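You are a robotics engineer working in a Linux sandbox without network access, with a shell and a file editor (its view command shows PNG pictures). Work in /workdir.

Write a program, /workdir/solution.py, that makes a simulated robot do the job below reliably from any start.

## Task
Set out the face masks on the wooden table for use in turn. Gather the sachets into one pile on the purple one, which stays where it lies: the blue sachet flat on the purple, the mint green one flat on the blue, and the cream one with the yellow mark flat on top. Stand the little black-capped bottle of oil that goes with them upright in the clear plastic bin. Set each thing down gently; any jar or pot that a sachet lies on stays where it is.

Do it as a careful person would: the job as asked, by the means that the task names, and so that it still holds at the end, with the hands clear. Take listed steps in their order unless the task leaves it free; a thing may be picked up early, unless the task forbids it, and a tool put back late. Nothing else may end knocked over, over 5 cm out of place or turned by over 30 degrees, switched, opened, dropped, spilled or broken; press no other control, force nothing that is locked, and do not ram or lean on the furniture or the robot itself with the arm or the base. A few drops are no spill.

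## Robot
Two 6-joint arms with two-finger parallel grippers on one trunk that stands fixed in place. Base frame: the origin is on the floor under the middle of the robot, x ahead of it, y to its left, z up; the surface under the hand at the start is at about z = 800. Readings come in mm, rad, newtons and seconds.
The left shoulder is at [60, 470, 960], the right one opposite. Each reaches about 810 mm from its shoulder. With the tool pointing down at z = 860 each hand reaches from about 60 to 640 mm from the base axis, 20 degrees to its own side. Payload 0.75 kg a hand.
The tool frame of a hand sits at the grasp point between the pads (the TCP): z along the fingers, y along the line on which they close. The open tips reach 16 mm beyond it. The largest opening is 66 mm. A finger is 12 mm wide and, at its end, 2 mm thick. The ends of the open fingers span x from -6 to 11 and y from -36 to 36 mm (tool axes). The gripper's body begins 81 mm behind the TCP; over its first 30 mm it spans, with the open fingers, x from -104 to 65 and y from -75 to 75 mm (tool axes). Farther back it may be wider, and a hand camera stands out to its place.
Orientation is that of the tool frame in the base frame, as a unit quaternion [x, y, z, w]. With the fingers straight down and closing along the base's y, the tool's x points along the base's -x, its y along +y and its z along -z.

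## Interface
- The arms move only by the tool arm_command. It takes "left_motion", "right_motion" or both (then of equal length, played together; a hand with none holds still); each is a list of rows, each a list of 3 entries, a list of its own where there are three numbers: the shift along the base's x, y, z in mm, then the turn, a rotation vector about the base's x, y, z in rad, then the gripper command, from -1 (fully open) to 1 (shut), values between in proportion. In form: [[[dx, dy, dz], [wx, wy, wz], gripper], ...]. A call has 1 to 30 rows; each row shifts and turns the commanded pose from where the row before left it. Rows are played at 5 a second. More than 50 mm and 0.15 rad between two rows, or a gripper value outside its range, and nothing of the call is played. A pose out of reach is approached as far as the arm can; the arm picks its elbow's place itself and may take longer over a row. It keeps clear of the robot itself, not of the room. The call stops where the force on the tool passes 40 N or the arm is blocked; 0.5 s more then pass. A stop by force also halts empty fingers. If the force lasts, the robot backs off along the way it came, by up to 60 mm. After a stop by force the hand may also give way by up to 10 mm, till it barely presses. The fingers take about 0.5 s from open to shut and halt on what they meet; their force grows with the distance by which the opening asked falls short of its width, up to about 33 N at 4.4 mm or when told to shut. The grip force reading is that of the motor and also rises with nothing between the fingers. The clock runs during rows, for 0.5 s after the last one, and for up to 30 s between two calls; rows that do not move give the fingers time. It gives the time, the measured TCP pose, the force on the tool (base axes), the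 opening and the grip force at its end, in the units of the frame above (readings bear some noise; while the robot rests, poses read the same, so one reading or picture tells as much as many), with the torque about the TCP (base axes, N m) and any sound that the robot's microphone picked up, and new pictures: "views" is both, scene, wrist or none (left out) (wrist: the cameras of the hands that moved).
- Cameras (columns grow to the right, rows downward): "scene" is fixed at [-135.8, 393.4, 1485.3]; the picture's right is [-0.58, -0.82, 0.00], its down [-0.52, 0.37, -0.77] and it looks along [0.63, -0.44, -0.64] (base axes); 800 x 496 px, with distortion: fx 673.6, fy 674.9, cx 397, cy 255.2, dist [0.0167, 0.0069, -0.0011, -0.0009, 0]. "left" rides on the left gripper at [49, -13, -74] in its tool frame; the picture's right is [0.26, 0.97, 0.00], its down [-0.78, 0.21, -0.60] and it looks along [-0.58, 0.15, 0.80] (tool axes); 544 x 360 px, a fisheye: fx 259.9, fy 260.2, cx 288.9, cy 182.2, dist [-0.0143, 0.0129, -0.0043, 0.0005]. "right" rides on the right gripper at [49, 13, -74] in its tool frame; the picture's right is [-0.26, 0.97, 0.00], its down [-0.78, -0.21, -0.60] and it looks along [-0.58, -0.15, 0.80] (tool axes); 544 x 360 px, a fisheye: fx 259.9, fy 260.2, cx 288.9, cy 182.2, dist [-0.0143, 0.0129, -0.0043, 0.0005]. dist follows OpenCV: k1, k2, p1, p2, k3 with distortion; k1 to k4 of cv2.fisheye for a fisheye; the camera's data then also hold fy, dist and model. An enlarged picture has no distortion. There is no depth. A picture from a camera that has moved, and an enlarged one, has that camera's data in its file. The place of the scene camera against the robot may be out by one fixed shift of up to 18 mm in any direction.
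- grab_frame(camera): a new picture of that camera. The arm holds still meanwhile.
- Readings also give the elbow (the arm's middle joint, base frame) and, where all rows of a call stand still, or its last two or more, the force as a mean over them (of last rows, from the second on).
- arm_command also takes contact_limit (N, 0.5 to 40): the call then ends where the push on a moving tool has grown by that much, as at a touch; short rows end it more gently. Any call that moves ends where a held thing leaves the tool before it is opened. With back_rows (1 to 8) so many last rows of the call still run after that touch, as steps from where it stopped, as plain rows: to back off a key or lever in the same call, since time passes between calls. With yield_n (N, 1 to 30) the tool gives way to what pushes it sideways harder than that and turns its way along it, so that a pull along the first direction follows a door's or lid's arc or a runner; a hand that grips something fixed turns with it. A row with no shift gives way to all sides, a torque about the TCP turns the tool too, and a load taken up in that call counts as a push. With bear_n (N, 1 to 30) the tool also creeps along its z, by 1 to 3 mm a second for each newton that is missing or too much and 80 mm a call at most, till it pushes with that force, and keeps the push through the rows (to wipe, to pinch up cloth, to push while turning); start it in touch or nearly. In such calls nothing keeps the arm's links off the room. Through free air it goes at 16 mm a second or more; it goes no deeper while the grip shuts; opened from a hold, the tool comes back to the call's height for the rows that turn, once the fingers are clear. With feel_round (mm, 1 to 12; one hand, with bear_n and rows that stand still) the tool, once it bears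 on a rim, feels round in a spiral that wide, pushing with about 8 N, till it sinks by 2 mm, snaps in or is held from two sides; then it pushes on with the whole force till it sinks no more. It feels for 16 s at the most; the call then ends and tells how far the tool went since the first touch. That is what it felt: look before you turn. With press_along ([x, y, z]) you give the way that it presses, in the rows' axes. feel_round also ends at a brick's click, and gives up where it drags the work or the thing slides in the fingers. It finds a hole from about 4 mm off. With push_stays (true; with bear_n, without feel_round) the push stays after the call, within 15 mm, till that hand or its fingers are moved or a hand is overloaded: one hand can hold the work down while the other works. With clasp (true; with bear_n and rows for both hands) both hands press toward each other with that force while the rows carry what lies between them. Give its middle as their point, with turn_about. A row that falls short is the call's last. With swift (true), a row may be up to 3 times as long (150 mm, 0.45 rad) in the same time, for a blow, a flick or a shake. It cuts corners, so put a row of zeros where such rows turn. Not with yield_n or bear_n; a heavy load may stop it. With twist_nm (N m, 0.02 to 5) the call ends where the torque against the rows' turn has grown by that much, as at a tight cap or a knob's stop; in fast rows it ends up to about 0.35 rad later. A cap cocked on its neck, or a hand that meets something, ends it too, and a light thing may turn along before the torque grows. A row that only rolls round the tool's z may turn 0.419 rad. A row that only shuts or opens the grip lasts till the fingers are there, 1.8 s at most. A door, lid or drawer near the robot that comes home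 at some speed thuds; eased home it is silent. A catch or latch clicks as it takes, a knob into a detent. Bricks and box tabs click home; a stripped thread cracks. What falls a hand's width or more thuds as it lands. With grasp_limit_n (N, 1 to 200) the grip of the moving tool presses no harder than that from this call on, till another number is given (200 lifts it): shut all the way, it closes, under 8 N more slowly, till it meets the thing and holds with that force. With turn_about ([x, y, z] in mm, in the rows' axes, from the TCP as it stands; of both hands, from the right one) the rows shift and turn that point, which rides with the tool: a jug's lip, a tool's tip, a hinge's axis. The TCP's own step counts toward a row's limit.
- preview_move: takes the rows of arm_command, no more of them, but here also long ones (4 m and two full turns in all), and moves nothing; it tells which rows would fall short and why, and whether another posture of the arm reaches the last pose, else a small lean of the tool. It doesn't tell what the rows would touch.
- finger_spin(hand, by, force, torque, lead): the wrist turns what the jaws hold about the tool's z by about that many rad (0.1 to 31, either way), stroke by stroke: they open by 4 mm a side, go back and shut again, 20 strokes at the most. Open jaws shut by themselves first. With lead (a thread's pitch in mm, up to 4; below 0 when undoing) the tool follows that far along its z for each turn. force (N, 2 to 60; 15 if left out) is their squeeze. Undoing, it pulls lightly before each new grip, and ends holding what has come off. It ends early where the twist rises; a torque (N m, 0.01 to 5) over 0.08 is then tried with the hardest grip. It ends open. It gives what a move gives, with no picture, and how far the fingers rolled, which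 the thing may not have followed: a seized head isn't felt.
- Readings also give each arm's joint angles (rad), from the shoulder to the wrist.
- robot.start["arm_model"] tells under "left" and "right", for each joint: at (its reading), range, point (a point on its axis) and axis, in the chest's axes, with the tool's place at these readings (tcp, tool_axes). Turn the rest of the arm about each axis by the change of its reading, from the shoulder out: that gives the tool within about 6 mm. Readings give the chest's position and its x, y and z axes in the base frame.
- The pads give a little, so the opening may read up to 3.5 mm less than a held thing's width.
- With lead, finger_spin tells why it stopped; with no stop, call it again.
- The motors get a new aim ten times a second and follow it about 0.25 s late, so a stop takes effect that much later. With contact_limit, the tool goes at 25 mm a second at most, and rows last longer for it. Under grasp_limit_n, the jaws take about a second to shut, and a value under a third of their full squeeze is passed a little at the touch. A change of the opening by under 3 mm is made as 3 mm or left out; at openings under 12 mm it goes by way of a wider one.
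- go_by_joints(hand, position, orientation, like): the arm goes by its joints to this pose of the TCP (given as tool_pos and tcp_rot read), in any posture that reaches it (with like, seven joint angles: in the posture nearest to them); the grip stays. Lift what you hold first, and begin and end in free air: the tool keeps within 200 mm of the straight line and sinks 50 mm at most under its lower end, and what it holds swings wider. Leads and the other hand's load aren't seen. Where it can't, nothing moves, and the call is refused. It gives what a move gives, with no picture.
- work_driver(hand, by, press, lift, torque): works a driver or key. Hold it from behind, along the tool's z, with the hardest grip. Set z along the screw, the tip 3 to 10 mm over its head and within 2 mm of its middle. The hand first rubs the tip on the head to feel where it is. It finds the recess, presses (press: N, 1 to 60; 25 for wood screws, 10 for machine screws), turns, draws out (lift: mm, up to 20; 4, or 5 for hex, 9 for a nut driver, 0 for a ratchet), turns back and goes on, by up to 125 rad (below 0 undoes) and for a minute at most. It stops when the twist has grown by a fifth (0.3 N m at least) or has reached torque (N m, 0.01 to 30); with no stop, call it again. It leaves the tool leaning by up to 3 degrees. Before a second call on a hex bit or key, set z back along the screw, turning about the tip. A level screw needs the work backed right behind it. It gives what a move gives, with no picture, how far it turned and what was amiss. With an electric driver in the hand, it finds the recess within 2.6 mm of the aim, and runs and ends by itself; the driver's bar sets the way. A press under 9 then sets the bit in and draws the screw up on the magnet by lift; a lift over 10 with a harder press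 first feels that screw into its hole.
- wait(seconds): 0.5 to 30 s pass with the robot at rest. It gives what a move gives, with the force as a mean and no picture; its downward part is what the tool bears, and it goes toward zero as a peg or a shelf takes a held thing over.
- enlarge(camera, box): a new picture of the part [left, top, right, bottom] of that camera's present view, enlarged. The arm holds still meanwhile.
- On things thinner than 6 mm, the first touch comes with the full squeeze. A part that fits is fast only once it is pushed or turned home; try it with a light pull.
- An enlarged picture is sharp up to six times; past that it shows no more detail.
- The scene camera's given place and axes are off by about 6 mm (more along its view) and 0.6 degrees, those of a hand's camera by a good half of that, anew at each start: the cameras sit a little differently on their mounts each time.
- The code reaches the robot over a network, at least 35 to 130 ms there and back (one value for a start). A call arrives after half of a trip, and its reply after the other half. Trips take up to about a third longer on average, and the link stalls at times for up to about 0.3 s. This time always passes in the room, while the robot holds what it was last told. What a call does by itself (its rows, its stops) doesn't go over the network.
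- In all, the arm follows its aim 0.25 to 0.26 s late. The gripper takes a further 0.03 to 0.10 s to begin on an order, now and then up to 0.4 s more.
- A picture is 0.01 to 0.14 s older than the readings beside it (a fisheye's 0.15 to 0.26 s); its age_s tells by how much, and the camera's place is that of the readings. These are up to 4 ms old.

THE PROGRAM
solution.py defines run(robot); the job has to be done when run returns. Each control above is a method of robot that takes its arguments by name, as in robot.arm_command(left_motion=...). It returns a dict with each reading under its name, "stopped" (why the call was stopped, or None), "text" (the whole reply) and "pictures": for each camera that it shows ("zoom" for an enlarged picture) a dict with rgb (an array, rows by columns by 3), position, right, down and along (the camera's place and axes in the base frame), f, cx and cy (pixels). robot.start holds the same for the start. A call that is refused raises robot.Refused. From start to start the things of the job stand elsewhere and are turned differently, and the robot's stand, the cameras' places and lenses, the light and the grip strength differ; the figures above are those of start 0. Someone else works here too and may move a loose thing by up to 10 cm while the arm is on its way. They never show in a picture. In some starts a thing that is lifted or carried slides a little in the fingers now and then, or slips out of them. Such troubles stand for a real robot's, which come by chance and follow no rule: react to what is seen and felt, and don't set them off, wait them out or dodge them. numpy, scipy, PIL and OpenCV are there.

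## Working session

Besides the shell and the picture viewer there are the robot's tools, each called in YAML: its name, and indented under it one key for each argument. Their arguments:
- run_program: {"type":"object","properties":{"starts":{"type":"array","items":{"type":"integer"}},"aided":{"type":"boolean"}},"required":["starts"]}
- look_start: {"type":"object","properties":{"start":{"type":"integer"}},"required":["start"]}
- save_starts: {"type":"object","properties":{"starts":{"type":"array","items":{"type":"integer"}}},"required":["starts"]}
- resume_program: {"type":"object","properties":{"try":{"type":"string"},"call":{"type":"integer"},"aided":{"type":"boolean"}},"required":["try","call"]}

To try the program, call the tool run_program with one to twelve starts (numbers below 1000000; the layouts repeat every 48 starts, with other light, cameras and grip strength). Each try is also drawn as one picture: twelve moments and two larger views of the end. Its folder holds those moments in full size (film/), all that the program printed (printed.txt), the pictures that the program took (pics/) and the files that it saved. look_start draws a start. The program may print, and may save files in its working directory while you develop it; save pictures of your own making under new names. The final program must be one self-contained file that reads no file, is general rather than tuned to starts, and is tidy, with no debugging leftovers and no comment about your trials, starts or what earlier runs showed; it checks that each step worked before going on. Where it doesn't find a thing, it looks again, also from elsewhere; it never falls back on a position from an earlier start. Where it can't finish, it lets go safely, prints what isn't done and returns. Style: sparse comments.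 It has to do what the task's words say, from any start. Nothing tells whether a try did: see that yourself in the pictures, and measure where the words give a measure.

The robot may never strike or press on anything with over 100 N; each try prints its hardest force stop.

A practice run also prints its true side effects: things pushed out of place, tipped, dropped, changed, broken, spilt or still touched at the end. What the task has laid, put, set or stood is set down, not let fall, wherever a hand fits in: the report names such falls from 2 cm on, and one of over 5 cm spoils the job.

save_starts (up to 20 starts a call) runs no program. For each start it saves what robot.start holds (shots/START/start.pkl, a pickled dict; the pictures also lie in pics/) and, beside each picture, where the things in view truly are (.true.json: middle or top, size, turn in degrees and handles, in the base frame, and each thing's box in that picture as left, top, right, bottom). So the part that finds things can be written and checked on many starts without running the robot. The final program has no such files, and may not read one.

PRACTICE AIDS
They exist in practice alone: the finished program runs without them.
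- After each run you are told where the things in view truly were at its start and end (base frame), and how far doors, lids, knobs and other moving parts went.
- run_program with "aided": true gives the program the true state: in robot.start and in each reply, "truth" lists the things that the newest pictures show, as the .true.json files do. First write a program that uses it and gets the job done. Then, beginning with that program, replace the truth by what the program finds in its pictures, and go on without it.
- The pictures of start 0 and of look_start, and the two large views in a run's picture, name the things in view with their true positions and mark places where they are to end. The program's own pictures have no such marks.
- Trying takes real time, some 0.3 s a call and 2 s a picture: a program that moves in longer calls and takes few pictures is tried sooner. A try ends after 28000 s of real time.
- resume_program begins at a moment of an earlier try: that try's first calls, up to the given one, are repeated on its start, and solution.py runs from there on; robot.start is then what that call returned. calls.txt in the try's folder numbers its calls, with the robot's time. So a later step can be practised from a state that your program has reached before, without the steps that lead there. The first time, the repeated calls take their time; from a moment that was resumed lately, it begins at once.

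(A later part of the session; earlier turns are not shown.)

run_program:
  starts: [540,548,581,585,68,500,377,647,628,629,327,337]
  aided: true

```text
start 540: the program ran to its end; ended at 254 s after 137 calls; force stops 0; side effects: none; picture: runs/127_start540/film.png
truly, at the start (base frame, mm): oil dropper bottle middle [400.0, -8.0, 840.0], turned -90.0 degrees; clear organiser bin top [521.0, -216.0, 803.0], turned -11.0 degrees; face mask sachet middle [370.0, -148.0, 897.0], turned -90.0 degrees; face mask sachet middle [520.0, 44.0, 802.0], turned 174.0 degrees; face mask sachet middle [580.0, 202.0, 855.0], turned -90.0 degrees; face mask sachet middle [380.0, 132.0, 855.0], turned -90.0 degrees; cotton bud pot middle [370.0, -148.0, 847.0], turned -90.0 degrees; lid middle [400.0, -8.0, 874.0], turned -90.0 degrees; clay mask jar middle [380.0, 132.0, 825.0], turned -90.0 degrees; clear organiser bin middle [521.0, -216.0, 837.0], turned -11.0 degrees; face cream jar middle [580.0, 202.0, 825.0], turned -90.0 degrees
truly, at the end (base frame, mm): oil dropper bottle middle [400.0, -8.0, 840.0], turned -90.0 degrees; clear organiser bin top [521.0, -216.0, 803.0], turned -11.0 degrees; face mask sachet middle [534.0, 62.0, 806.0]; face mask sachet middle [520.0, 44.0, 802.0], turned 174.0 degrees; face mask sachet middle [551.0, 54.0, 810.0]; face mask sachet middle [535.0, 48.0, 814.0]
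views 5
bl ru f90 p20 >+57 p47/48 s0 o12 [b18 +18 +25 z7/21] (17 9 t8) 
mi lu f114 p20 >-71 p47/48 s0 o20 [b24 +6 +5 z10/27] (-3 -5 t7) 
cr lu f90 p20 >-12 p57/58 s0 [b27 +7 +8 z15/32] (1 0 t-2) Done: the sachets are piled and the bottle stands in the bin.
M239

start 548: the program ran to its end; ended at 255 s after 146 calls; force stops 0; side effects: none; picture: runs/127_start548/film.png
truly, at the start (base frame, mm): oil dropper bottle middle [344.0, -10.0, 840.0], turned -90.0 degrees; clear organiser bin top [506.0, -200.0, 803.0], turned 69.0 degrees; face mask sachet middle [314.0, -150.0, 897.0], turned -90.0 degrees; face mask sachet middle [546.0, 29.0, 802.0], turned -33.0 degrees; face mask sachet middle [524.0, 200.0, 855.0], turned -90.0 degrees; face mask sachet middle [324.0, 130.0, 855.0], turned -90.0 degrees; cotton bud pot middle [314.0, -150.0, 847.0], turned -90.0 degrees; lid middle [344.0, -10.0, 874.0], turned -90.0 degrees; clay mask jar middle [324.0, 130.0, 825.0], turned -90.0 degrees; clear organiser bin middle [506.0, -200.0, 837.0], turned 69.0 degrees; face cream jar middle [524.0, 200.0, 825.0], turned -90.0 degrees
truly, at the end (base frame, mm): oil dropper bottle middle [344.0, -10.0, 840.0], turned -90.0 degrees; clear organiser bin top [506.0, -200.0, 803.0], turned 69.0 degrees; face mask sachet middle [529.0, 27.0, 807.0]; face mask sachet middle [546.0, 29.0, 802.0], turned -33.0 degrees; face mask sachet middle [535.0, 32.0, 811.0]; face mask sachet middle [540.0, 34.0, 815.0]
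views 7
bl ru f90 p20 >+35 p47/48 s0 [b23 +8 -7 z14/21] (-16 8 t4) 
mi lu f90 p20 >-52 p57/58 s0 [b15 +8 +8 z10/28] (-3 0 t0) 
cr lu f90 p20 >-32 p57/58 s0 [b19 +7 +8 z14/32] (-5 2 t-1) Done: the sachets are piled and the bottle stands in the bin.
M241

start 581: the program ran to its end; ended at 256 s after 145 calls; force stops 0; side effects: none; picture: runs/127_start581/film.png
truly, at the start (base frame, mm): oil dropper bottle middle [348.0, -10.0, 840.0], turned -90.0 degrees; clear organiser bin top [512.0, -211.0, 803.0], turned 71.0 degrees; face mask sachet middle [318.0, -150.0, 897.0], turned -90.0 degrees; face mask sachet middle [532.0, 44.0, 802.0], turned 176.0 degrees; face mask sachet middle [528.0, 200.0, 855.0], turned -90.0 degrees; face mask sachet middle [328.0, 130.0, 855.0], turned -90.0 degrees; cotton bud pot middle [318.0, -150.0, 847.0], turned -90.0 degrees; lid middle [348.0, -10.0, 874.0], turned -90.0 degrees; clay mask jar middle [328.0, 130.0, 825.0], turned -90.0 degrees; clear organiser bin middle [512.0, -211.0, 837.0], turned 71.0 degrees; face cream jar middle [528.0, 200.0, 825.0], turned -90.0 degrees
truly, at the end (base frame, mm): oil dropper bottle middle [348.0, -10.0, 840.0], turned -90.0 degrees; clear organiser bin top [512.0, -211.0, 803.0], turned 71.0 degrees; face mask sachet middle [536.0, 54.0, 807.0]; face mask sachet middle [532.0, 44.0, 802.0], turned 176.0 degrees; face mask sachet middle [535.0, 50.0, 811.0]; face mask sachet middle [533.0, 49.0, 815.0]; dial middle [-50.0, -720.0, 868.0], turned to 0.0 degrees (shut 0.0, open 355.0)
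truly, parts that move: dial turns from 0 (shut) to 355 (open) degrees: 0 at the start, 0 to 0 on the way, 0 at the end
views 6
bl ru f90 p20 >+37 p47/48 s0 [b20 +6 +15 z7/21] (9 5 t2) 
mi lu f90 p20 >-11 p57/58 s0 [b20 +5 +7 z11/26] (-1 1 t1) 
cr lu f90 p20 >-12 p57/58 s0 [b23 +9 +10 z15/32] (-1 3 t1) Done: the sachets are piled and the bottle stands in the bin.
M240

start 585: the program ran to its end; ended at 254 s after 157 calls; force stops 0; side effects: none; picture: runs/127_start585/film.png
truly, at the start (base frame, mm): oil dropper bottle middle [400.0, 56.0, 840.0], turned -90.0 degrees; clear organiser bin top [530.0, -134.0, 803.0], turned 0.0 degrees; face mask sachet middle [370.0, -84.0, 897.0], turned -90.0 degrees; face mask sachet middle [527.0, 90.0, 802.0], turned 118.0 degrees; face mask sachet middle [580.0, 266.0, 855.0], turned -90.0 degrees; face mask sachet middle [380.0, 196.0, 855.0], turned -90.0 degrees; cotton bud pot middle [370.0, -84.0, 847.0], turned -90.0 degrees; lid middle [400.0, 56.0, 874.0], turned -90.0 degrees; clay mask jar middle [380.0, 196.0, 825.0], turned -90.0 degrees; clear organiser bin middle [530.0, -134.0, 837.0], turned 0.0 degrees
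truly, at the end (base frame, mm): oil dropper bottle middle [400.0, 56.0, 840.0], turned -90.0 degrees; clear organiser bin top [530.0, -134.0, 803.0], turned 0.0 degrees; face mask sachet middle [521.0, 92.0, 807.0]; face mask sachet middle [527.0, 90.0, 802.0], turned 118.0 degrees; face mask sachet middle [524.0, 80.0, 811.0]; face mask sachet middle [527.0, 88.0, 815.0]; lid middle [380.0, 196.0, 848.0], turned -90.0 degrees
views 5
bl ru f90 p20 >+40 p47/48 s20 o12 [b19 +8 -5 z14/21] (-16 11 t10) 
mi lu f78 p29 ~84 >-79 p47/48 s0 [b13 +5 +11 z12/26] (11 -4 t-9) 
cr lu f90 p20 >-70 p38/39 s0 [b22 +2 +6 z15/29] (-2 2 t10) Done: the sachets are piled and the bottle stands in the bin.
M240

start 68: the program ran to its end; ended at 287 s after 157 calls; force stops 0; side effects: none; picture: runs/127_start68/film.png
truly, at the start (base frame, mm): oil dropper bottle middle [344.0, -10.0, 840.0], turned -90.0 degrees; clear organiser bin top [506.0, -200.0, 803.0], turned 69.0 degrees; face mask sachet middle [314.0, -150.0, 897.0], turned -90.0 degrees; face mask sachet middle [546.0, 29.0, 802.0], turned -33.0 degrees; face mask sachet middle [524.0, 200.0, 855.0], turned -90.0 degrees; face mask sachet middle [324.0, 130.0, 855.0], turned -90.0 degrees; cotton bud pot middle [314.0, -150.0, 847.0], turned -90.0 degrees; clay mask jar middle [324.0, 130.0, 825.0], turned -90.0 degrees; lid middle [344.0, -10.0, 874.0], turned -90.0 degrees; clear organiser bin middle [506.0, -200.0, 837.0], turned 69.0 degrees; face cream jar middle [524.0, 200.0, 825.0], turned -90.0 degrees
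truly, at the end (base frame, mm): oil dropper bottle middle [344.0, -10.0, 840.0], turned -90.0 degrees; clear organiser bin top [506.0, -200.0, 803.0], turned 69.0 degrees; face mask sachet middle [555.0, 36.0, 807.0]; face mask sachet middle [546.0, 29.0, 802.0], turned -33.0 degrees; face mask sachet middle [546.0, 29.0, 811.0]; face mask sachet middle [543.0, 29.0, 815.0]
truly, parts that move: dial turns from 0 (shut) to 355 (open) degrees: 0 at the start, 0 to 0 on the way, 0 at the end
views 10
bl ru f90 p20 >+26 p47/48 s0 [b23 +6 +15 z7/20] (10 5 t1) 
mi lu f90 p20 >-51 p57/58 s0 [b18 +7 +11 z11/26] (-1 -5 t-1) 
cr lu f90 p20 >-22 p47/48 s0 [b20 +1 +1 z14/32] (-5 1 t6) Done: the sachets are piled and the bottle stands in the bin.
M239

start 500: the program ran to its end; ended at 270 s after 157 calls; force stops 0; side effects: none; picture: runs/127_start500/film.png
truly, at the start (base frame, mm): oil dropper bottle middle [344.0, -10.0, 840.0], turned -90.0 degrees; clear organiser bin top [506.0, -200.0, 803.0], turned 69.0 degrees; face mask sachet middle [314.0, -150.0, 897.0], turned -90.0 degrees; face mask sachet middle [546.0, 29.0, 802.0], turned -33.0 degrees; face mask sachet middle [524.0, 200.0, 855.0], turned -90.0 degrees; face mask sachet middle [324.0, 130.0, 855.0], turned -90.0 degrees; lid middle [344.0, -10.0, 874.0], turned -90.0 degrees; cotton bud pot middle [314.0, -150.0, 847.0], turned -90.0 degrees; clay mask jar middle [324.0, 130.0, 825.0], turned -90.0 degrees; clear organiser bin middle [506.0, -200.0, 837.0], turned 69.0 degrees
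truly, at the end (base frame, mm): oil dropper bottle middle [344.0, -10.0, 840.0], turned -90.0 degrees; clear organiser bin top [506.0, -200.0, 803.0], turned 69.0 degrees; face mask sachet middle [555.0, 36.0, 807.0]; face mask sachet middle [546.0, 29.0, 802.0], turned -33.0 degrees; face mask sachet middle [544.0, 36.0, 811.0]; face mask sachet middle [545.0, 35.0, 815.0]; dial middle [-50.0, -720.0, 868.0], turned to 0.0 degrees (shut 0.0, open 355.0)
truly, parts that move: dial turns from 0 (shut) to 355 (open) degrees: 0 at the start, 0 to 0 on the way, 0 at the end
views 8
bl ru f90 p20 >+26 p47/48 s0 [b21 +11 +15 z7/24] (9 7 t7) 
mi lu f90 p20 >-51 p57/58 s0 [b17 +6 +1 z19/25] (-10 -3 t0) 
cr lu f90 p20 >-32 p57/58 s0 [b16 +7 +8 z14/31] (-5 4 t0) Done: the sachets are piled and the bottle stands in the bin.
M244

start 377: the program ran to its end; ended at 266 s after 145 calls; force stops 0; side effects: none; picture: runs/127_start377/film.png
truly, at the start (base frame, mm): oil dropper bottle middle [383.0, -60.0, 840.0], turned -90.0 degrees; clear organiser bin top [526.0, -259.0, 803.0], turned -158.0 degrees; face mask sachet middle [353.0, -200.0, 897.0], turned -90.0 degrees; face mask sachet middle [586.0, -9.0, 802.0], turned -142.0 degrees; face mask sachet middle [563.0, 150.0, 855.0], turned -90.0 degrees; face mask sachet middle [363.0, 80.0, 855.0], turned -90.0 degrees; lid middle [383.0, -60.0, 874.0], turned -90.0 degrees; cotton bud pot middle [353.0, -200.0, 847.0], turned -90.0 degrees; clay mask jar middle [363.0, 80.0, 825.0], turned -90.0 degrees; clear organiser bin middle [526.0, -259.0, 837.0], turned -158.0 degrees
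truly, at the end (base frame, mm): oil dropper bottle middle [383.0, -60.0, 840.0], turned -90.0 degrees; clear organiser bin top [526.0, -259.0, 803.0], turned -158.0 degrees; face mask sachet middle [595.0, 6.0, 807.0]; face mask sachet middle [586.0, -9.0, 802.0], turned -142.0 degrees; face mask sachet middle [579.0, 5.0, 810.0]; face mask sachet middle [578.0, 0.0, 814.0]; cotton bud pot middle [353.0, -200.0, 847.0], turned -90.0 degrees; dial middle [0.0, -770.0, 868.0], turned to 0.0 degrees (shut 0.0, open 355.0)
truly, parts that move: dial turns from 0 (shut) to 355 (open) degrees: 0 at the start, 0 to 0 on the way, 0 at the end
views 7
bl ru f90 p20 >+31 p47/48 s0 [b21 +15 +19 z8/22] (15 10 t11) 
mi lu f90 p20 >-51 p47/48 s0 o13 [b20 +4 +6 z9/28] (1 -3 t-1) 
cr lu f90 p20 T0.27 >-32 p47/48 s0 [b24 +5 +4 z14/31] (-6 1 t-3) Done: the sachets are piled and the bottle stands in the bin.
M242

start 647: the program ran to its end; ended at 278 s after 154 calls; force stops 0; side effects: none; picture: runs/127_start647/film.png
truly, at the start (base frame, mm): oil dropper bottle middle [348.0, -10.0, 840.0], turned -90.0 degrees; clear organiser bin top [519.0, -202.0, 803.0], turned 160.0 degrees; face mask sachet middle [318.0, -150.0, 897.0], turned -90.0 degrees; face mask sachet middle [577.0, 31.0, 802.0], turned -48.0 degrees; face mask sachet middle [528.0, 200.0, 855.0], turned -90.0 degrees; face mask sachet middle [328.0, 130.0, 855.0], turned -90.0 degrees; cotton bud pot middle [318.0, -150.0, 847.0], turned -90.0 degrees; lid middle [348.0, -10.0, 874.0], turned -90.0 degrees; clay mask jar middle [328.0, 130.0, 825.0], turned -90.0 degrees; face cream jar middle [528.0, 200.0, 825.0], turned -90.0 degrees; clear organiser bin middle [519.0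, -202.0, 837.0], turned 160.0 degrees
truly, at the end (base frame, mm): oil dropper bottle middle [348.0, -10.0, 840.0], turned -90.0 degrees; clear organiser bin top [519.0, -202.0, 803.0], turned 160.0 degrees; face mask sachet middle [573.0, 23.0, 807.0]; face mask sachet middle [577.0, 31.0, 802.0], turned -48.0 degrees; face mask sachet middle [575.0, 24.0, 811.0]; face mask sachet middle [575.0, 30.0, 815.0]
views 8
bl rd f0 p20 <bl0.44 w0.00?33><bl0.44 w0.00?36>>+24 p38/39 s0 [b33 +2 +2 z7/22] (-9 -2 t0) 
mi lu f90 p20 >-50 p47/48 s0 [b18 +4 +8 z12/26] (0 -1 t4) 
cr lu f90 p20 >-20 p47/48 s0 [b23 +5 +6 z15/31] (-4 3 t1) Done: the sachets are piled and the bottle stands in the bin.
M244

start 628: the program ran to its end; ended at 244 s after 149 calls; force stops 0; side effects: none; picture: runs/127_start628/film.png
truly, at the start (base frame, mm): oil dropper bottle middle [450.0, 66.0, 840.0], turned -90.0 degrees; face mask sachet middle [420.0, -74.0, 897.0], turned -90.0 degrees; face mask sachet middle [615.0, 119.0, 802.0], turned 141.0 degrees; face mask sachet middle [630.0, 276.0, 855.0], turned -90.0 degrees; face mask sachet middle [430.0, 206.0, 855.0], turned -90.0 degrees; cotton bud pot middle [420.0, -74.0, 847.0], turned -90.0 degrees; lid middle [450.0, 66.0, 874.0], turned -90.0 degrees; clay mask jar middle [430.0, 206.0, 825.0], turned -90.0 degrees; clear organiser bin middle [564.0, -148.0, 837.0], turned -175.0 degrees; face cream jar middle [630.0, 276.0, 825.0], turned -90.0 degrees
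truly, at the end (base frame, mm): oil dropper bottle middle [450.0, 66.0, 840.0], turned -90.0 degrees; clear organiser bin top [564.0, -148.0, 803.0], turned -175.0 degrees; face mask sachet middle [643.0, 98.0, 806.0]; face mask sachet middle [615.0, 119.0, 802.0], turned 141.0 degrees; face mask sachet middle [628.0, 117.0, 811.0]; face mask sachet middle [620.0, 121.0, 815.0]; lid middle [430.0, 203.0, 848.0], turned -90.0 degrees; dial middle [0.0, -770.0, 868.0], turned to 0.0 degrees (shut 0.0, open 355.0)
truly, parts that move: dial turns from 0 (shut) to 355 (open) degrees: 0 at the start, 0 to 0 on the way, 0 at the end
views 5
bl lu f102 p20 >-2 p47/48 s0 o20 [b22 +17 +24 z8/24] (14 -4 t5) 
mi lu f90 p24 >-62 p47/48 s0 [b19 +3 +2 z11/30] (-8 2 t2) 
cr lu f90 p20 >-52 p47/48 s0 [b19 +4 +4 z14/32] (-5 2 t-1) Done: the sachets are piled and the bottle stands in the bin.
M238

start 629: the program ran to its end; ended at 258 s after 142 calls; force stops 0; side effects: none; picture: runs/127_start629/film.png
truly, at the start (base frame, mm): oil dropper bottle middle [348.0, -10.0, 840.0], turned -90.0 degrees; clear organiser bin top [512.0, -211.0, 803.0], turned 71.0 degrees; face mask sachet middle [318.0, -150.0, 897.0], turned -90.0 degrees; face mask sachet middle [532.0, 44.0, 802.0], turned 176.0 degrees; face mask sachet middle [528.0, 200.0, 855.0], turned -90.0 degrees; face mask sachet middle [328.0, 130.0, 855.0], turned -90.0 degrees; clay mask jar middle [328.0, 130.0, 825.0], turned -90.0 degrees; lid middle [348.0, -10.0, 874.0], turned -90.0 degrees; cotton bud pot middle [318.0, -150.0, 847.0], turned -90.0 degrees; face cream jar middle [528.0, 200.0, 825.0], turned -90.0 degrees; clear organiser bin middle [512.0, -211.0, 837.0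], turned 71.0 degrees
truly, at the end (base frame, mm): oil dropper bottle middle [348.0, -10.0, 840.0], turned -90.0 degrees; clear organiser bin top [512.0, -211.0, 803.0], turned 71.0 degrees; face mask sachet middle [529.0, 42.0, 807.0]; face mask sachet middle [532.0, 44.0, 802.0], turned 176.0 degrees; face mask sachet middle [526.0, 44.0, 811.0]; face mask sachet middle [528.0, 48.0, 815.0]; dial middle [-50.0, -720.0, 868.0], turned to 0.0 degrees (shut 0.0, open 355.0)
truly, parts that move: dial turns from 0 (shut) to 355 (open) degrees: 0 at the start, 0 to 0 on the way, 0 at the end
views 6
bl ru f90 p20 >+37 p47/48 s0 [b26 +6 +8 z7/21] (-5 1 t2) 
mi lu f90 p20 ~82 >-12 p57/58 s0 [b21 +6 +5 z11/27] (-4 -1 t0) 
cr lu f90 p20 >-12 p57/58 s0 [b21 +8 +7 z15/32] (-4 5 t1) Done: the sachets are piled and the bottle stands in the bin.
M241

start 327: the program ran to its end; ended at 279 s after 164 calls; force stops 0; side effects: none; picture: runs/127_start327/film.png
truly, at the start (base frame, mm): oil dropper bottle middle [348.0, -10.0, 840.0], turned -90.0 degrees; clear organiser bin top [517.0, -160.0, 803.0], turned -95.0 degrees; face mask sachet middle [318.0, -150.0, 897.0], turned -90.0 degrees; face mask sachet middle [556.0, 58.0, 802.0], turned 127.0 degrees; face mask sachet middle [528.0, 200.0, 855.0], turned -90.0 degrees; face mask sachet middle [328.0, 130.0, 855.0], turned -90.0 degrees; clay mask jar middle [328.0, 130.0, 825.0], turned -90.0 degrees; cotton bud pot middle [318.0, -150.0, 847.0], turned -90.0 degrees; lid middle [348.0, -10.0, 874.0], turned -90.0 degrees; face cream jar middle [528.0, 200.0, 825.0], turned -90.0 degrees; clear organiser bin middle [517.0, -160.0, 837.0], turned -95.0 degrees
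truly, at the end (base frame, mm): oil dropper bottle middle [348.0, -10.0, 840.0], turned -90.0 degrees; clear organiser bin top [517.0, -160.0, 803.0], turned -95.0 degrees; face mask sachet middle [545.0, 62.0, 806.0]; face mask sachet middle [556.0, 58.0, 802.0], turned 127.0 degrees; face mask sachet middle [546.0, 55.0, 811.0]; face mask sachet middle [553.0, 60.0, 815.0]
views 10
bl ru f90 p20 >+36 p47/48 s20 o12 [b22 +9 +12 z5/24] (6 7 t3) 
mi lu f90 p20 >-50 p57/58 s0 [b24 +5 +8 z11/24] (0 -6 t-1) 
cr lu f90 p20 >-50 p57/58 s0 [b25 +11 +8 z15/30] (-5 -1 t0) Done: the sachets are piled and the bottle stands in the bin.
M242

start 337: the program ran to its end; ended at 247 s after 145 calls; force stops 0; side effects: none; picture: runs/127_start337/film.png
truly, at the start (base frame, mm): oil dropper bottle middle [400.0, 49.0, 840.0], turned -90.0 degrees; clear organiser bin top [535.0, -164.0, 803.0], turned 178.0 degrees; face mask sachet middle [370.0, -91.0, 897.0], turned -90.0 degrees; face mask sachet middle [559.0, 69.0, 802.0], turned -168.0 degrees; face mask sachet middle [580.0, 259.0, 855.0], turned -90.0 degrees; face mask sachet middle [380.0, 189.0, 855.0], turned -90.0 degrees; cotton bud pot middle [370.0, -91.0, 847.0], turned -90.0 degrees; lid middle [400.0, 49.0, 874.0], turned -90.0 degrees; clay mask jar middle [380.0, 189.0, 825.0], turned -90.0 degrees; clear organiser bin middle [535.0, -164.0, 837.0], turned 178.0 degrees
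truly, at the end (base frame, mm): oil dropper bottle middle [400.0, 49.0, 840.0], turned -90.0 degrees; clear organiser bin top [535.0, -164.0, 803.0], turned 178.0 degrees; face mask sachet middle [544.0, 67.0, 807.0]; face mask sachet middle [559.0, 69.0, 802.0], turned -168.0 degrees; face mask sachet middle [551.0, 70.0, 810.0]; face mask sachet middle [555.0, 69.0, 814.0]; lid middle [380.0, 186.0, 848.0], turned -90.0 degrees
views 5
bl ru f90 p20 >+26 p47/48 s45 [b19 +7 -4 z16/22] (-17 7 t8) 
mi lu f90 p20 >-70 p57/58 s0 [b26 +8 +9 z10/27] (-1 -5 t0) 
cr lu f90 p20 >-70 p38/39 s0 [b25 +2 +2 z14/35] (0 -2 t11) Done: the sachets are piled and the bottle stands in the bin.
M239
```

```bash
cd /workdir && cp dev/final_100.py solution.py
```

```text
(no output)
```

```bash
cd /workdir && cat src/[a-y]_*.py > solution.py && python -m py_compile solution.py && cp solution.py dev/final_128.py && rm -rf dev/src_128 && cp -r src dev/src_128 && diff dev/final_100.py solution.py; wc -l solution.py; md5sum solution.py; ls runs | sed 's/.*start//' | sort -n | uniq | awk '$1>=640' | tr '\n' ' '
```

```text
283,288c283,290
<         self.grip(PINCH, 1)
<         for _ in range(2):
<             if self.read('finger_force') > 10:
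<                 self.grip(8, 1)
<                 self.grip(PINCH, 1)
<         self.pause()
---
>         """Shuts on a sachet, and anew if the full squeeze has set in."""
>         for tries_left in range(3, -1, -1):
>             self.grip(PINCH, 1)
>             if self.read('finger_force') < 10:
>                 self.pause()
>             if self.read('finger_force') < 10 or not tries_left:
>                 break
>             self.grip(8, 1)
1457c1459
<         arm.go(hold, away[1:3], 5)
---
>         arm.go(hold, away[1:3], 2.5)
1673 solution.py
96be17b611de40943f2e210e46f5df06  solution.py
640 641 642 643 644 645 646 647 648 672 720 768 816 864 5025 5033 5037 5039 5047 5056 5072 5075 5077 5081 5088 
```

run_program:
  starts: [649,650,651,652,653,654,655,656,657,658,659,660]

```text
start 649: the program ran to its end; ended at 343 s after 196 calls; force stops 0; side effects: none; picture: runs/128_start649/film.png
truly, at the start (base frame, mm): oil dropper bottle middle [400.0, 31.0, 840.0], turned -90.0 degrees; clear organiser bin top [521.0, -185.0, 803.0], turned 5.0 degrees; face mask sachet middle [370.0, -109.0, 897.0], turned -90.0 degrees; face mask sachet middle [576.0, 20.0, 802.0], turned 179.0 degrees; face mask sachet middle [580.0, 241.0, 855.0], turned -90.0 degrees; face mask sachet middle [380.0, 171.0, 855.0], turned -90.0 degrees; cotton bud pot middle [370.0, -109.0, 847.0], turned -90.0 degrees; lid middle [400.0, 31.0, 874.0], turned -90.0 degrees; clay mask jar middle [380.0, 171.0, 825.0], turned -90.0 degrees; clear organiser bin middle [521.0, -185.0, 837.0], turned 5.0 degrees; face cream jar middle [580.0, 241.0, 825.0], turned -90.0 degrees
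truly, at the end (base frame, mm): oil dropper bottle middle [523.0, -183.0, 843.0], turned -128.0 degrees; clear organiser bin top [520.0, -186.0, 803.0], turned 6.0 degrees; face mask sachet middle [561.0, 21.0, 807.0]; face mask sachet middle [576.0, 20.0, 802.0], turned 179.0 degrees; face mask sachet middle [568.0, 27.0, 811.0]; face mask sachet middle [567.0, 24.0, 815.0]
Done: the sachets are piled and the bottle stands in the bin.

start 650: the program ran to its end; ended at 367 s after 212 calls; force stops 0; side effects: none; picture: runs/128_start650/film.png
truly, at the start (base frame, mm): oil dropper bottle middle [400.0, 149.0, 840.0], turned -90.0 degrees; clear organiser bin top [530.0, -41.0, 803.0], turned 0.0 degrees; face mask sachet middle [370.0, 9.0, 897.0], turned -90.0 degrees; face mask sachet middle [593.0, 180.0, 802.0], turned -56.0 degrees; face mask sachet middle [580.0, 359.0, 855.0], turned -90.0 degrees; face mask sachet middle [380.0, 289.0, 855.0], turned -90.0 degrees; cotton bud pot middle [370.0, 9.0, 847.0], turned -90.0 degrees; lid middle [400.0, 149.0, 874.0], turned -90.0 degrees; clay mask jar middle [380.0, 289.0, 825.0], turned -90.0 degrees; clear organiser bin middle [530.0, -41.0, 837.0], turned 0.0 degrees
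truly, at the end (base frame, mm): oil dropper bottle middle [536.0, -41.0, 843.0], turned -92.0 degrees; clear organiser bin top [532.0, -41.0, 803.0], turned 0.0 degrees; face mask sachet middle [604.0, 176.0, 807.0]; face mask sachet middle [593.0, 180.0, 802.0], turned -56.0 degrees; face mask sachet middle [598.0, 179.0, 811.0]; face mask sachet middle [599.0, 179.0, 815.0]; lid middle [380.0, 289.0, 848.0], turned -90.0 degrees; clay mask jar middle [380.0, 289.0, 825.0], turned -90.0 degrees; lid middle [580.0, 359.0, 848.0], turned -90.0 degrees
Done: the sachets are piled and the bottle stands in the bin.

start 651: the program ran to its end; ended at 302 s after 172 calls; force stops 0; side effects: none; picture: runs/128_start651/film.png
truly, at the start (base frame, mm): oil dropper bottle middle [400.0, 53.0, 840.0], turned -90.0 degrees; clear organiser bin top [522.0, -181.0, 803.0], turned -162.0 degrees; face mask sachet middle [370.0, -87.0, 897.0], turned -90.0 degrees; face mask sachet middle [661.0, 93.0, 802.0], turned -156.0 degrees; face mask sachet middle [580.0, 263.0, 855.0], turned -90.0 degrees; face mask sachet middle [380.0, 193.0, 855.0], turned -90.0 degrees; cotton bud pot middle [370.0, -87.0, 847.0], turned -90.0 degrees; clay mask jar middle [380.0, 193.0, 825.0], turned -90.0 degrees; lid middle [400.0, 53.0, 874.0], turned -90.0 degrees; face cream jar middle [580.0, 263.0, 825.0], turned -90.0 degrees; clear organiser bin middle [522.0, -181.0, 837.0], turned -162.0 degrees
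truly, at the end (base frame, mm): oil dropper bottle middle [525.0, -182.0, 843.0], turned -115.0 degrees; clear organiser bin top [522.0, -181.0, 803.0], turned -162.0 degrees; face mask sachet middle [677.0, 98.0, 807.0]; face mask sachet middle [660.0, 93.0, 802.0], turned -156.0 degrees; face mask sachet middle [659.0, 95.0, 811.0]; face mask sachet middle [659.0, 93.0, 815.0]; lid middle [380.0, 193.0, 848.0], turned -90.0 degrees
truly, parts that move: dial turns from 0 (shut) to 355 (open) degrees: 0 at the start, 0 to 0 on the way, 0 at the end
Done: the sachets are piled and the bottle stands in the bin.

start 652: the program ran to its end; ended at 360 s after 204 calls; force stops 0; side effects: none; picture: runs/128_start652/film.png
truly, at the start (base frame, mm): oil dropper bottle middle [350.0, -106.0, 840.0], turned -90.0 degrees; clear organiser bin top [478.0, -309.0, 803.0], turned 166.0 degrees; face mask sachet middle [320.0, -246.0, 897.0], turned -90.0 degrees; face mask sachet middle [628.0, -98.0, 802.0], turned 74.0 degrees; face mask sachet middle [530.0, 104.0, 855.0], turned -90.0 degrees; face mask sachet middle [330.0, 34.0, 855.0], turned -90.0 degrees; clay mask jar middle [330.0, 34.0, 825.0], turned -90.0 degrees; lid middle [350.0, -106.0, 874.0], turned -90.0 degrees; face cream jar middle [530.0, 104.0, 825.0], turned -90.0 degrees; cotton bud pot middle [320.0, -246.0, 847.0], turned -90.0 degrees; clear organiser bin middle [478.0, -309.0, 837.0], turned 166.0 degrees
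truly, at the end (base frame, mm): oil dropper bottle middle [480.0, -308.0, 843.0], turned -133.0 degrees; clear organiser bin top [478.0, -309.0, 803.0], turned 166.0 degrees; face mask sachet middle [631.0, -90.0, 807.0]; face mask sachet middle [628.0, -98.0, 802.0], turned 74.0 degrees; face mask sachet middle [631.0, -89.0, 811.0]; face mask sachet middle [630.0, -83.0, 815.0]; lid middle [480.0, -308.0, 877.0], turned -133.0 degrees; cotton bud pot middle [320.0, -242.0, 847.0], turned -90.0 degrees; clear organiser bin middle [478.0, -309.0, 837.0], turned 166.0 degrees
Done: the sachets are piled and the bottle stands in the bin.

start 653: the program ran to its end; ended at 310 s after 181 calls; force stops 0; side effects: none; picture: runs/128_start653/film.png
truly, at the start (base frame, mm): oil dropper bottle middle [450.0, 49.0, 840.0], turned -90.0 degrees; clear organiser bin top [556.0, -184.0, 803.0], turned 178.0 degrees; face mask sachet middle [420.0, -91.0, 897.0], turned -90.0 degrees; face mask sachet middle [618.0, 62.0, 802.0], turned 44.0 degrees; face mask sachet middle [630.0, 259.0, 855.0], turned -90.0 degrees; face mask sachet middle [430.0, 189.0, 855.0], turned -90.0 degrees; cotton bud pot middle [420.0, -91.0, 847.0], turned -90.0 degrees; lid middle [450.0, 49.0, 874.0], turned -90.0 degrees; clay mask jar middle [430.0, 189.0, 825.0], turned -90.0 degrees; clear organiser bin middle [556.0, -184.0, 837.0], turned 178.0 degrees
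truly, at the end (base frame, mm): oil dropper bottle middle [556.0, -179.0, 843.0], turned -142.0 degrees; clear organiser bin top [556.0, -184.0, 803.0], turned 178.0 degrees; face mask sachet middle [635.0, 74.0, 807.0]; face mask sachet middle [618.0, 62.0, 802.0], turned 44.0 degrees; face mask sachet middle [621.0, 79.0, 810.0]; face mask sachet middle [616.0, 76.0, 814.0]; dial middle [0.0, -720.0, 868.0], turned to 0.0 degrees (shut 0.0, open 355.0); kitchen timer middle [0.0, -720.0, 837.0], turned -170.0 degrees
truly, parts that move: dial turns from 0 (shut) to 355 (open) degrees: 0 at the start, 0 to 0 on the way, 0 at the end
Done: the sachets are piled and the bottle stands in the bin.

start 654: the program ran to its end; ended at 404 s after 209 calls; force stops 0; side effects: none; picture: runs/128_start654/film.png
truly, at the start (base frame, mm): oil dropper bottle middle [343.0, -10.0, 840.0], turned -90.0 degrees; clear organiser bin top [486.0, -213.0, 803.0], turned 97.0 degrees; face mask sachet middle [313.0, -150.0, 897.0], turned -90.0 degrees; face mask sachet middle [531.0, -26.0, 802.0], turned 76.0 degrees; face mask sachet middle [523.0, 200.0, 855.0], turned -90.0 degrees; face mask sachet middle [323.0, 130.0, 855.0], turned -90.0 degrees; lid middle [343.0, -10.0, 874.0], turned -90.0 degrees; cotton bud pot middle [313.0, -150.0, 847.0], turned -90.0 degrees; clay mask jar middle [323.0, 130.0, 825.0], turned -90.0 degrees; clear organiser bin middle [486.0, -213.0, 837.0], turned 97.0 degrees; face cream jar middle [523.0, 200.0, 825.0], turned -90.0 degrees
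truly, at the end (base frame, mm): oil dropper bottle middle [488.0, -212.0, 843.0], turned -66.0 degrees; clear organiser bin top [486.0, -213.0, 803.0], turned 97.0 degrees; face mask sachet middle [522.0, -36.0, 807.0]; face mask sachet middle [533.0, -26.0, 802.0], turned 75.0 degrees; face mask sachet middle [525.0, -29.0, 811.0]; face mask sachet middle [527.0, -30.0, 815.0]; lid middle [488.0, -212.0, 877.0], turned -66.0 degrees
Done: the sachets are piled and the bottle stands in the bin.

start 655: the program ran to its end; ended at 353 s after 193 calls; force stops 0; side effects: none; picture: runs/128_start655/film.png
truly, at the start (base frame, mm): oil dropper bottle middle [300.0, -60.0, 840.0], turned -90.0 degrees; clear organiser bin top [436.0, -237.0, 803.0], turned -84.0 degrees; face mask sachet middle [270.0, -200.0, 897.0], turned -90.0 degrees; face mask sachet middle [570.0, -20.0, 802.0], turned -139.0 degrees; face mask sachet middle [480.0, 150.0, 855.0], turned -90.0 degrees; face mask sachet middle [280.0, 80.0, 855.0], turned -90.0 degrees; clay mask jar middle [280.0, 80.0, 825.0], turned -90.0 degrees; lid middle [300.0, -60.0, 874.0], turned -90.0 degrees; cotton bud pot middle [270.0, -200.0, 847.0], turned -90.0 degrees; clear organiser bin middle [436.0, -237.0, 837.0], turned -84.0 degrees
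truly, at the end (base frame, mm): oil dropper bottle middle [438.0, -230.0, 843.0], turned -73.0 degrees; clear organiser bin top [436.0, -237.0, 803.0], turned -84.0 degrees; face mask sachet middle [579.0, -16.0, 807.0]; face mask sachet middle [570.0, -20.0, 802.0], turned -139.0 degrees; face mask sachet middle [575.0, -14.0, 811.0]; face mask sachet middle [575.0, -22.0, 815.0]; lid middle [438.0, -230.0, 877.0], turned -73.0 degrees; cotton bud pot middle [270.0, -200.0, 847.0], turned -90.0 degrees; clear organiser bin middle [436.0, -237.0, 837.0], turned -84.0 degrees
Done: the sachets are piled and the bottle stands in the bin.

start 656: the program ran to its end; ended at 324 s after 180 calls; force stops 0; side effects: none; picture: runs/128_start656/film.png
truly, at the start (base frame, mm): oil dropper bottle middle [400.0, 110.0, 840.0], turned -90.0 degrees; clear organiser bin top [511.0, -128.0, 803.0], turned 2.0 degrees; face mask sachet middle [370.0, -30.0, 897.0], turned -90.0 degrees; face mask sachet middle [608.0, 88.0, 802.0], turned -169.0 degrees; face mask sachet middle [580.0, 320.0, 855.0], turned -90.0 degrees; face mask sachet middle [380.0, 250.0, 855.0], turned -90.0 degrees; lid middle [400.0, 110.0, 874.0], turned -90.0 degrees; cotton bud pot middle [370.0, -30.0, 847.0], turned -90.0 degrees; clay mask jar middle [380.0, 250.0, 825.0], turned -90.0 degrees; clear organiser bin middle [511.0, -128.0, 837.0], turned 2.0 degrees
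truly, at the end (base frame, mm): oil dropper bottle middle [512.0, -127.0, 843.0], turned -138.0 degrees; clear organiser bin top [511.0, -128.0, 803.0], turned 2.0 degrees; face mask sachet middle [623.0, 81.0, 807.0]; face mask sachet middle [608.0, 88.0, 802.0], turned -169.0 degrees; face mask sachet middle [616.0, 89.0, 811.0]; face mask sachet middle [614.0, 89.0, 814.0]; lid middle [380.0, 250.0, 848.0], turned -90.0 degrees; clay mask jar middle [380.0, 250.0, 825.0], turned -90.0 degrees; lid middle [580.0, 318.0, 848.0], turned -90.0 degrees
Done: the sachets are piled and the bottle stands in the bin.

start 657: the program ran to its end; ended at 308 s after 175 calls; force stops 0; side effects: none; picture: runs/128_start657/film.png
truly, at the start (base frame, mm): oil dropper bottle middle [400.0, 1.0, 840.0], turned -90.0 degrees; clear organiser bin top [520.0, -190.0, 803.0], turned -1.0 degrees; face mask sachet middle [370.0, -139.0, 897.0], turned -90.0 degrees; face mask sachet middle [635.0, 62.0, 802.0], turned -56.0 degrees; face mask sachet middle [580.0, 211.0, 855.0], turned -90.0 degrees; face mask sachet middle [380.0, 141.0, 855.0], turned -90.0 degrees; cotton bud pot middle [370.0, -139.0, 847.0], turned -90.0 degrees; lid middle [400.0, 1.0, 874.0], turned -90.0 degrees; clay mask jar middle [380.0, 141.0, 825.0], turned -90.0 degrees; clear organiser bin middle [520.0, -190.0, 837.0], turned -1.0 degrees
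truly, at the end (base frame, mm): oil dropper bottle middle [524.0, -195.0, 843.0], turned -121.0 degrees; clear organiser bin top [520.0, -195.0, 803.0], turned -1.0 degrees; face mask sachet middle [656.0, 51.0, 807.0]; face mask sachet middle [635.0, 62.0, 802.0], turned -57.0 degrees; face mask sachet middle [635.0, 58.0, 811.0]; face mask sachet middle [637.0, 58.0, 815.0]
Done: the sachets are piled and the bottle stands in the bin.

start 658: the program ran to its end; ended at 402 s after 220 calls; force stops 0; side effects: none; picture: runs/128_start658/film.png
truly, at the start (base frame, mm): oil dropper bottle middle [450.0, 121.0, 840.0], turned -90.0 degrees; clear organiser bin top [562.0, -64.0, 803.0], turned 0.0 degrees; face mask sachet middle [420.0, -19.0, 897.0], turned -90.0 degrees; face mask sachet middle [605.0, 156.0, 802.0], turned -53.0 degrees; face mask sachet middle [630.0, 331.0, 855.0], turned -90.0 degrees; face mask sachet middle [430.0, 261.0, 855.0], turned -90.0 degrees; cotton bud pot middle [420.0, -19.0, 847.0], turned -90.0 degrees; lid middle [450.0, 121.0, 874.0], turned -90.0 degrees; clay mask jar middle [430.0, 261.0, 825.0], turned -90.0 degrees; clear organiser bin middle [562.0, -64.0, 837.0], turned 0.0 degrees
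truly, at the end (base frame, mm): oil dropper bottle middle [564.0, -63.0, 843.0], turned -89.0 degrees; clear organiser bin top [562.0, -64.0, 803.0], turned 0.0 degrees; face mask sachet middle [630.0, 135.0, 806.0]; face mask sachet middle [605.0, 156.0, 802.0], turned -53.0 degrees; face mask sachet middle [614.0, 145.0, 811.0]; face mask sachet middle [610.0, 141.0, 814.0]; lid middle [430.0, 259.0, 848.0], turned -90.0 degrees; dial middle [0.0, -720.0, 868.0], turned to 0.0 degrees (shut 0.0, open 355.0); clay mask jar middle [430.0, 259.0, 825.0], turned -90.0 degrees; kitchen timer middle [0.0, -720.0, 837.0], turned -170.0 degrees
truly, parts that move: dial turns from 0 (shut) to 355 (open) degrees: 0 at the start, 0 to 0 on the way, 0 at the end
Done: the sachets are piled and the bottle stands in the bin.

start 659: the program ran to its end; ended at 381 s after 210 calls; force stops 0; side effects: none; picture: runs/128_start659/film.png
truly, at the start (base frame, mm): oil dropper bottle middle [283.0, -10.0, 840.0], turned -90.0 degrees; clear organiser bin top [419.0, -242.0, 803.0], turned 93.0 degrees; face mask sachet middle [253.0, -150.0, 897.0], turned -90.0 degrees; face mask sachet middle [476.0, -7.0, 802.0], turned -95.0 degrees; face mask sachet middle [463.0, 200.0, 855.0], turned -90.0 degrees; face mask sachet middle [263.0, 130.0, 855.0], turned -90.0 degrees; clay mask jar middle [263.0, 130.0, 825.0], turned -90.0 degrees; lid middle [283.0, -10.0, 874.0], turned -90.0 degrees; cotton bud pot middle [253.0, -150.0, 847.0], turned -90.0 degrees; face cream jar middle [463.0, 200.0, 825.0], turned -90.0 degrees; clear organiser bin middle [419.0, -242.0, 837.0], turned 93.0 degrees
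truly, at the end (base frame, mm): oil dropper bottle middle [420.0, -242.0, 843.0], turned -80.0 degrees; clear organiser bin top [419.0, -242.0, 803.0], turned 93.0 degrees; face mask sachet middle [476.0, -13.0, 807.0]; face mask sachet middle [476.0, -7.0, 802.0], turned -95.0 degrees; face mask sachet middle [472.0, -11.0, 811.0]; face mask sachet middle [472.0, -3.0, 815.0]; lid middle [420.0, -242.0, 877.0], turned -80.0 degrees; clear organiser bin middle [419.0, -242.0, 837.0], turned 93.0 degrees
Done: the sachets are piled and the bottle stands in the bin.

start 660: the program ran to its end; ended at 321 s after 174 calls; force stops 0; side effects: none; picture: runs/128_start660/film.png
truly, at the start (base frame, mm): oil dropper bottle middle [350.0, 169.0, 840.0], turned -90.0 degrees; clear organiser bin top [465.0, -15.0, 803.0], turned 2.0 degrees; face mask sachet middle [320.0, 29.0, 897.0], turned -90.0 degrees; face mask sachet middle [575.0, 256.0, 802.0], turned 72.0 degrees; face mask sachet middle [530.0, 379.0, 855.0], turned -90.0 degrees; face mask sachet middle [330.0, 309.0, 855.0], turned -90.0 degrees; cotton bud pot middle [320.0, 29.0, 847.0], turned -90.0 degrees; lid middle [350.0, 169.0, 874.0], turned -90.0 degrees; clay mask jar middle [330.0, 309.0, 825.0], turned -90.0 degrees; clear organiser bin middle [465.0, -15.0, 837.0], turned 2.0 degrees; face cream jar middle [530.0, 379.0, 825.0], turned -90.0 degrees
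truly, at the end (base frame, mm): oil dropper bottle middle [466.0, 9.0, 843.0], turned -50.0 degrees; clear organiser bin top [465.0, -15.0, 803.0], turned 2.0 degrees; face mask sachet middle [578.0, 245.0, 807.0]; face mask sachet middle [575.0, 256.0, 802.0], turned 72.0 degrees; face mask sachet middle [577.0, 254.0, 811.0]; face mask sachet middle [568.0, 257.0, 815.0]; lid middle [330.0, 309.0, 848.0], turned -90.0 degrees; clay mask jar middle [330.0, 309.0, 825.0], turned -90.0 degrees; lid middle [530.0, 379.0, 848.0], turned -90.0 degrees; face cream jar middle [530.0, 379.0, 825.0], turned -90.0 degrees
Done: the sachets are piled and the bottle stands in the bin.
```

```bash
cd /workdir && cat dev/ends.py; python dev/ends.py 128; ls -la view/a.png
```

```text
exec(open('/workdir/dev/lib.py').read())
ims=[]
for d in sorted(glob.glob('runs/%03d_start*'%int(sys.argv[1]))):
    f=sorted(glob.glob(d+'/film/[0-9]*'))[-1]; im=cv2.imread(f)[:,:,::-1]; h,w=im.shape[:2]
    im=im[int(.27*h):int(.80*h),int(.22*w):int(.68*w)].astype(float); im=np.clip(im*110/im.mean(),0,255).astype(np.uint8).copy()
    im=cv2.resize(im,(400,286),interpolation=cv2.INTER_CUBIC); cv2.putText(im,d.split('start')[1],(4,18),0,.6,(255,255,0),2); ims.append(im)
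show(ims,'a',cols=4)
-rw-r--r-- 1 agent agent 1544800 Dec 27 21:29 view/a.png
```

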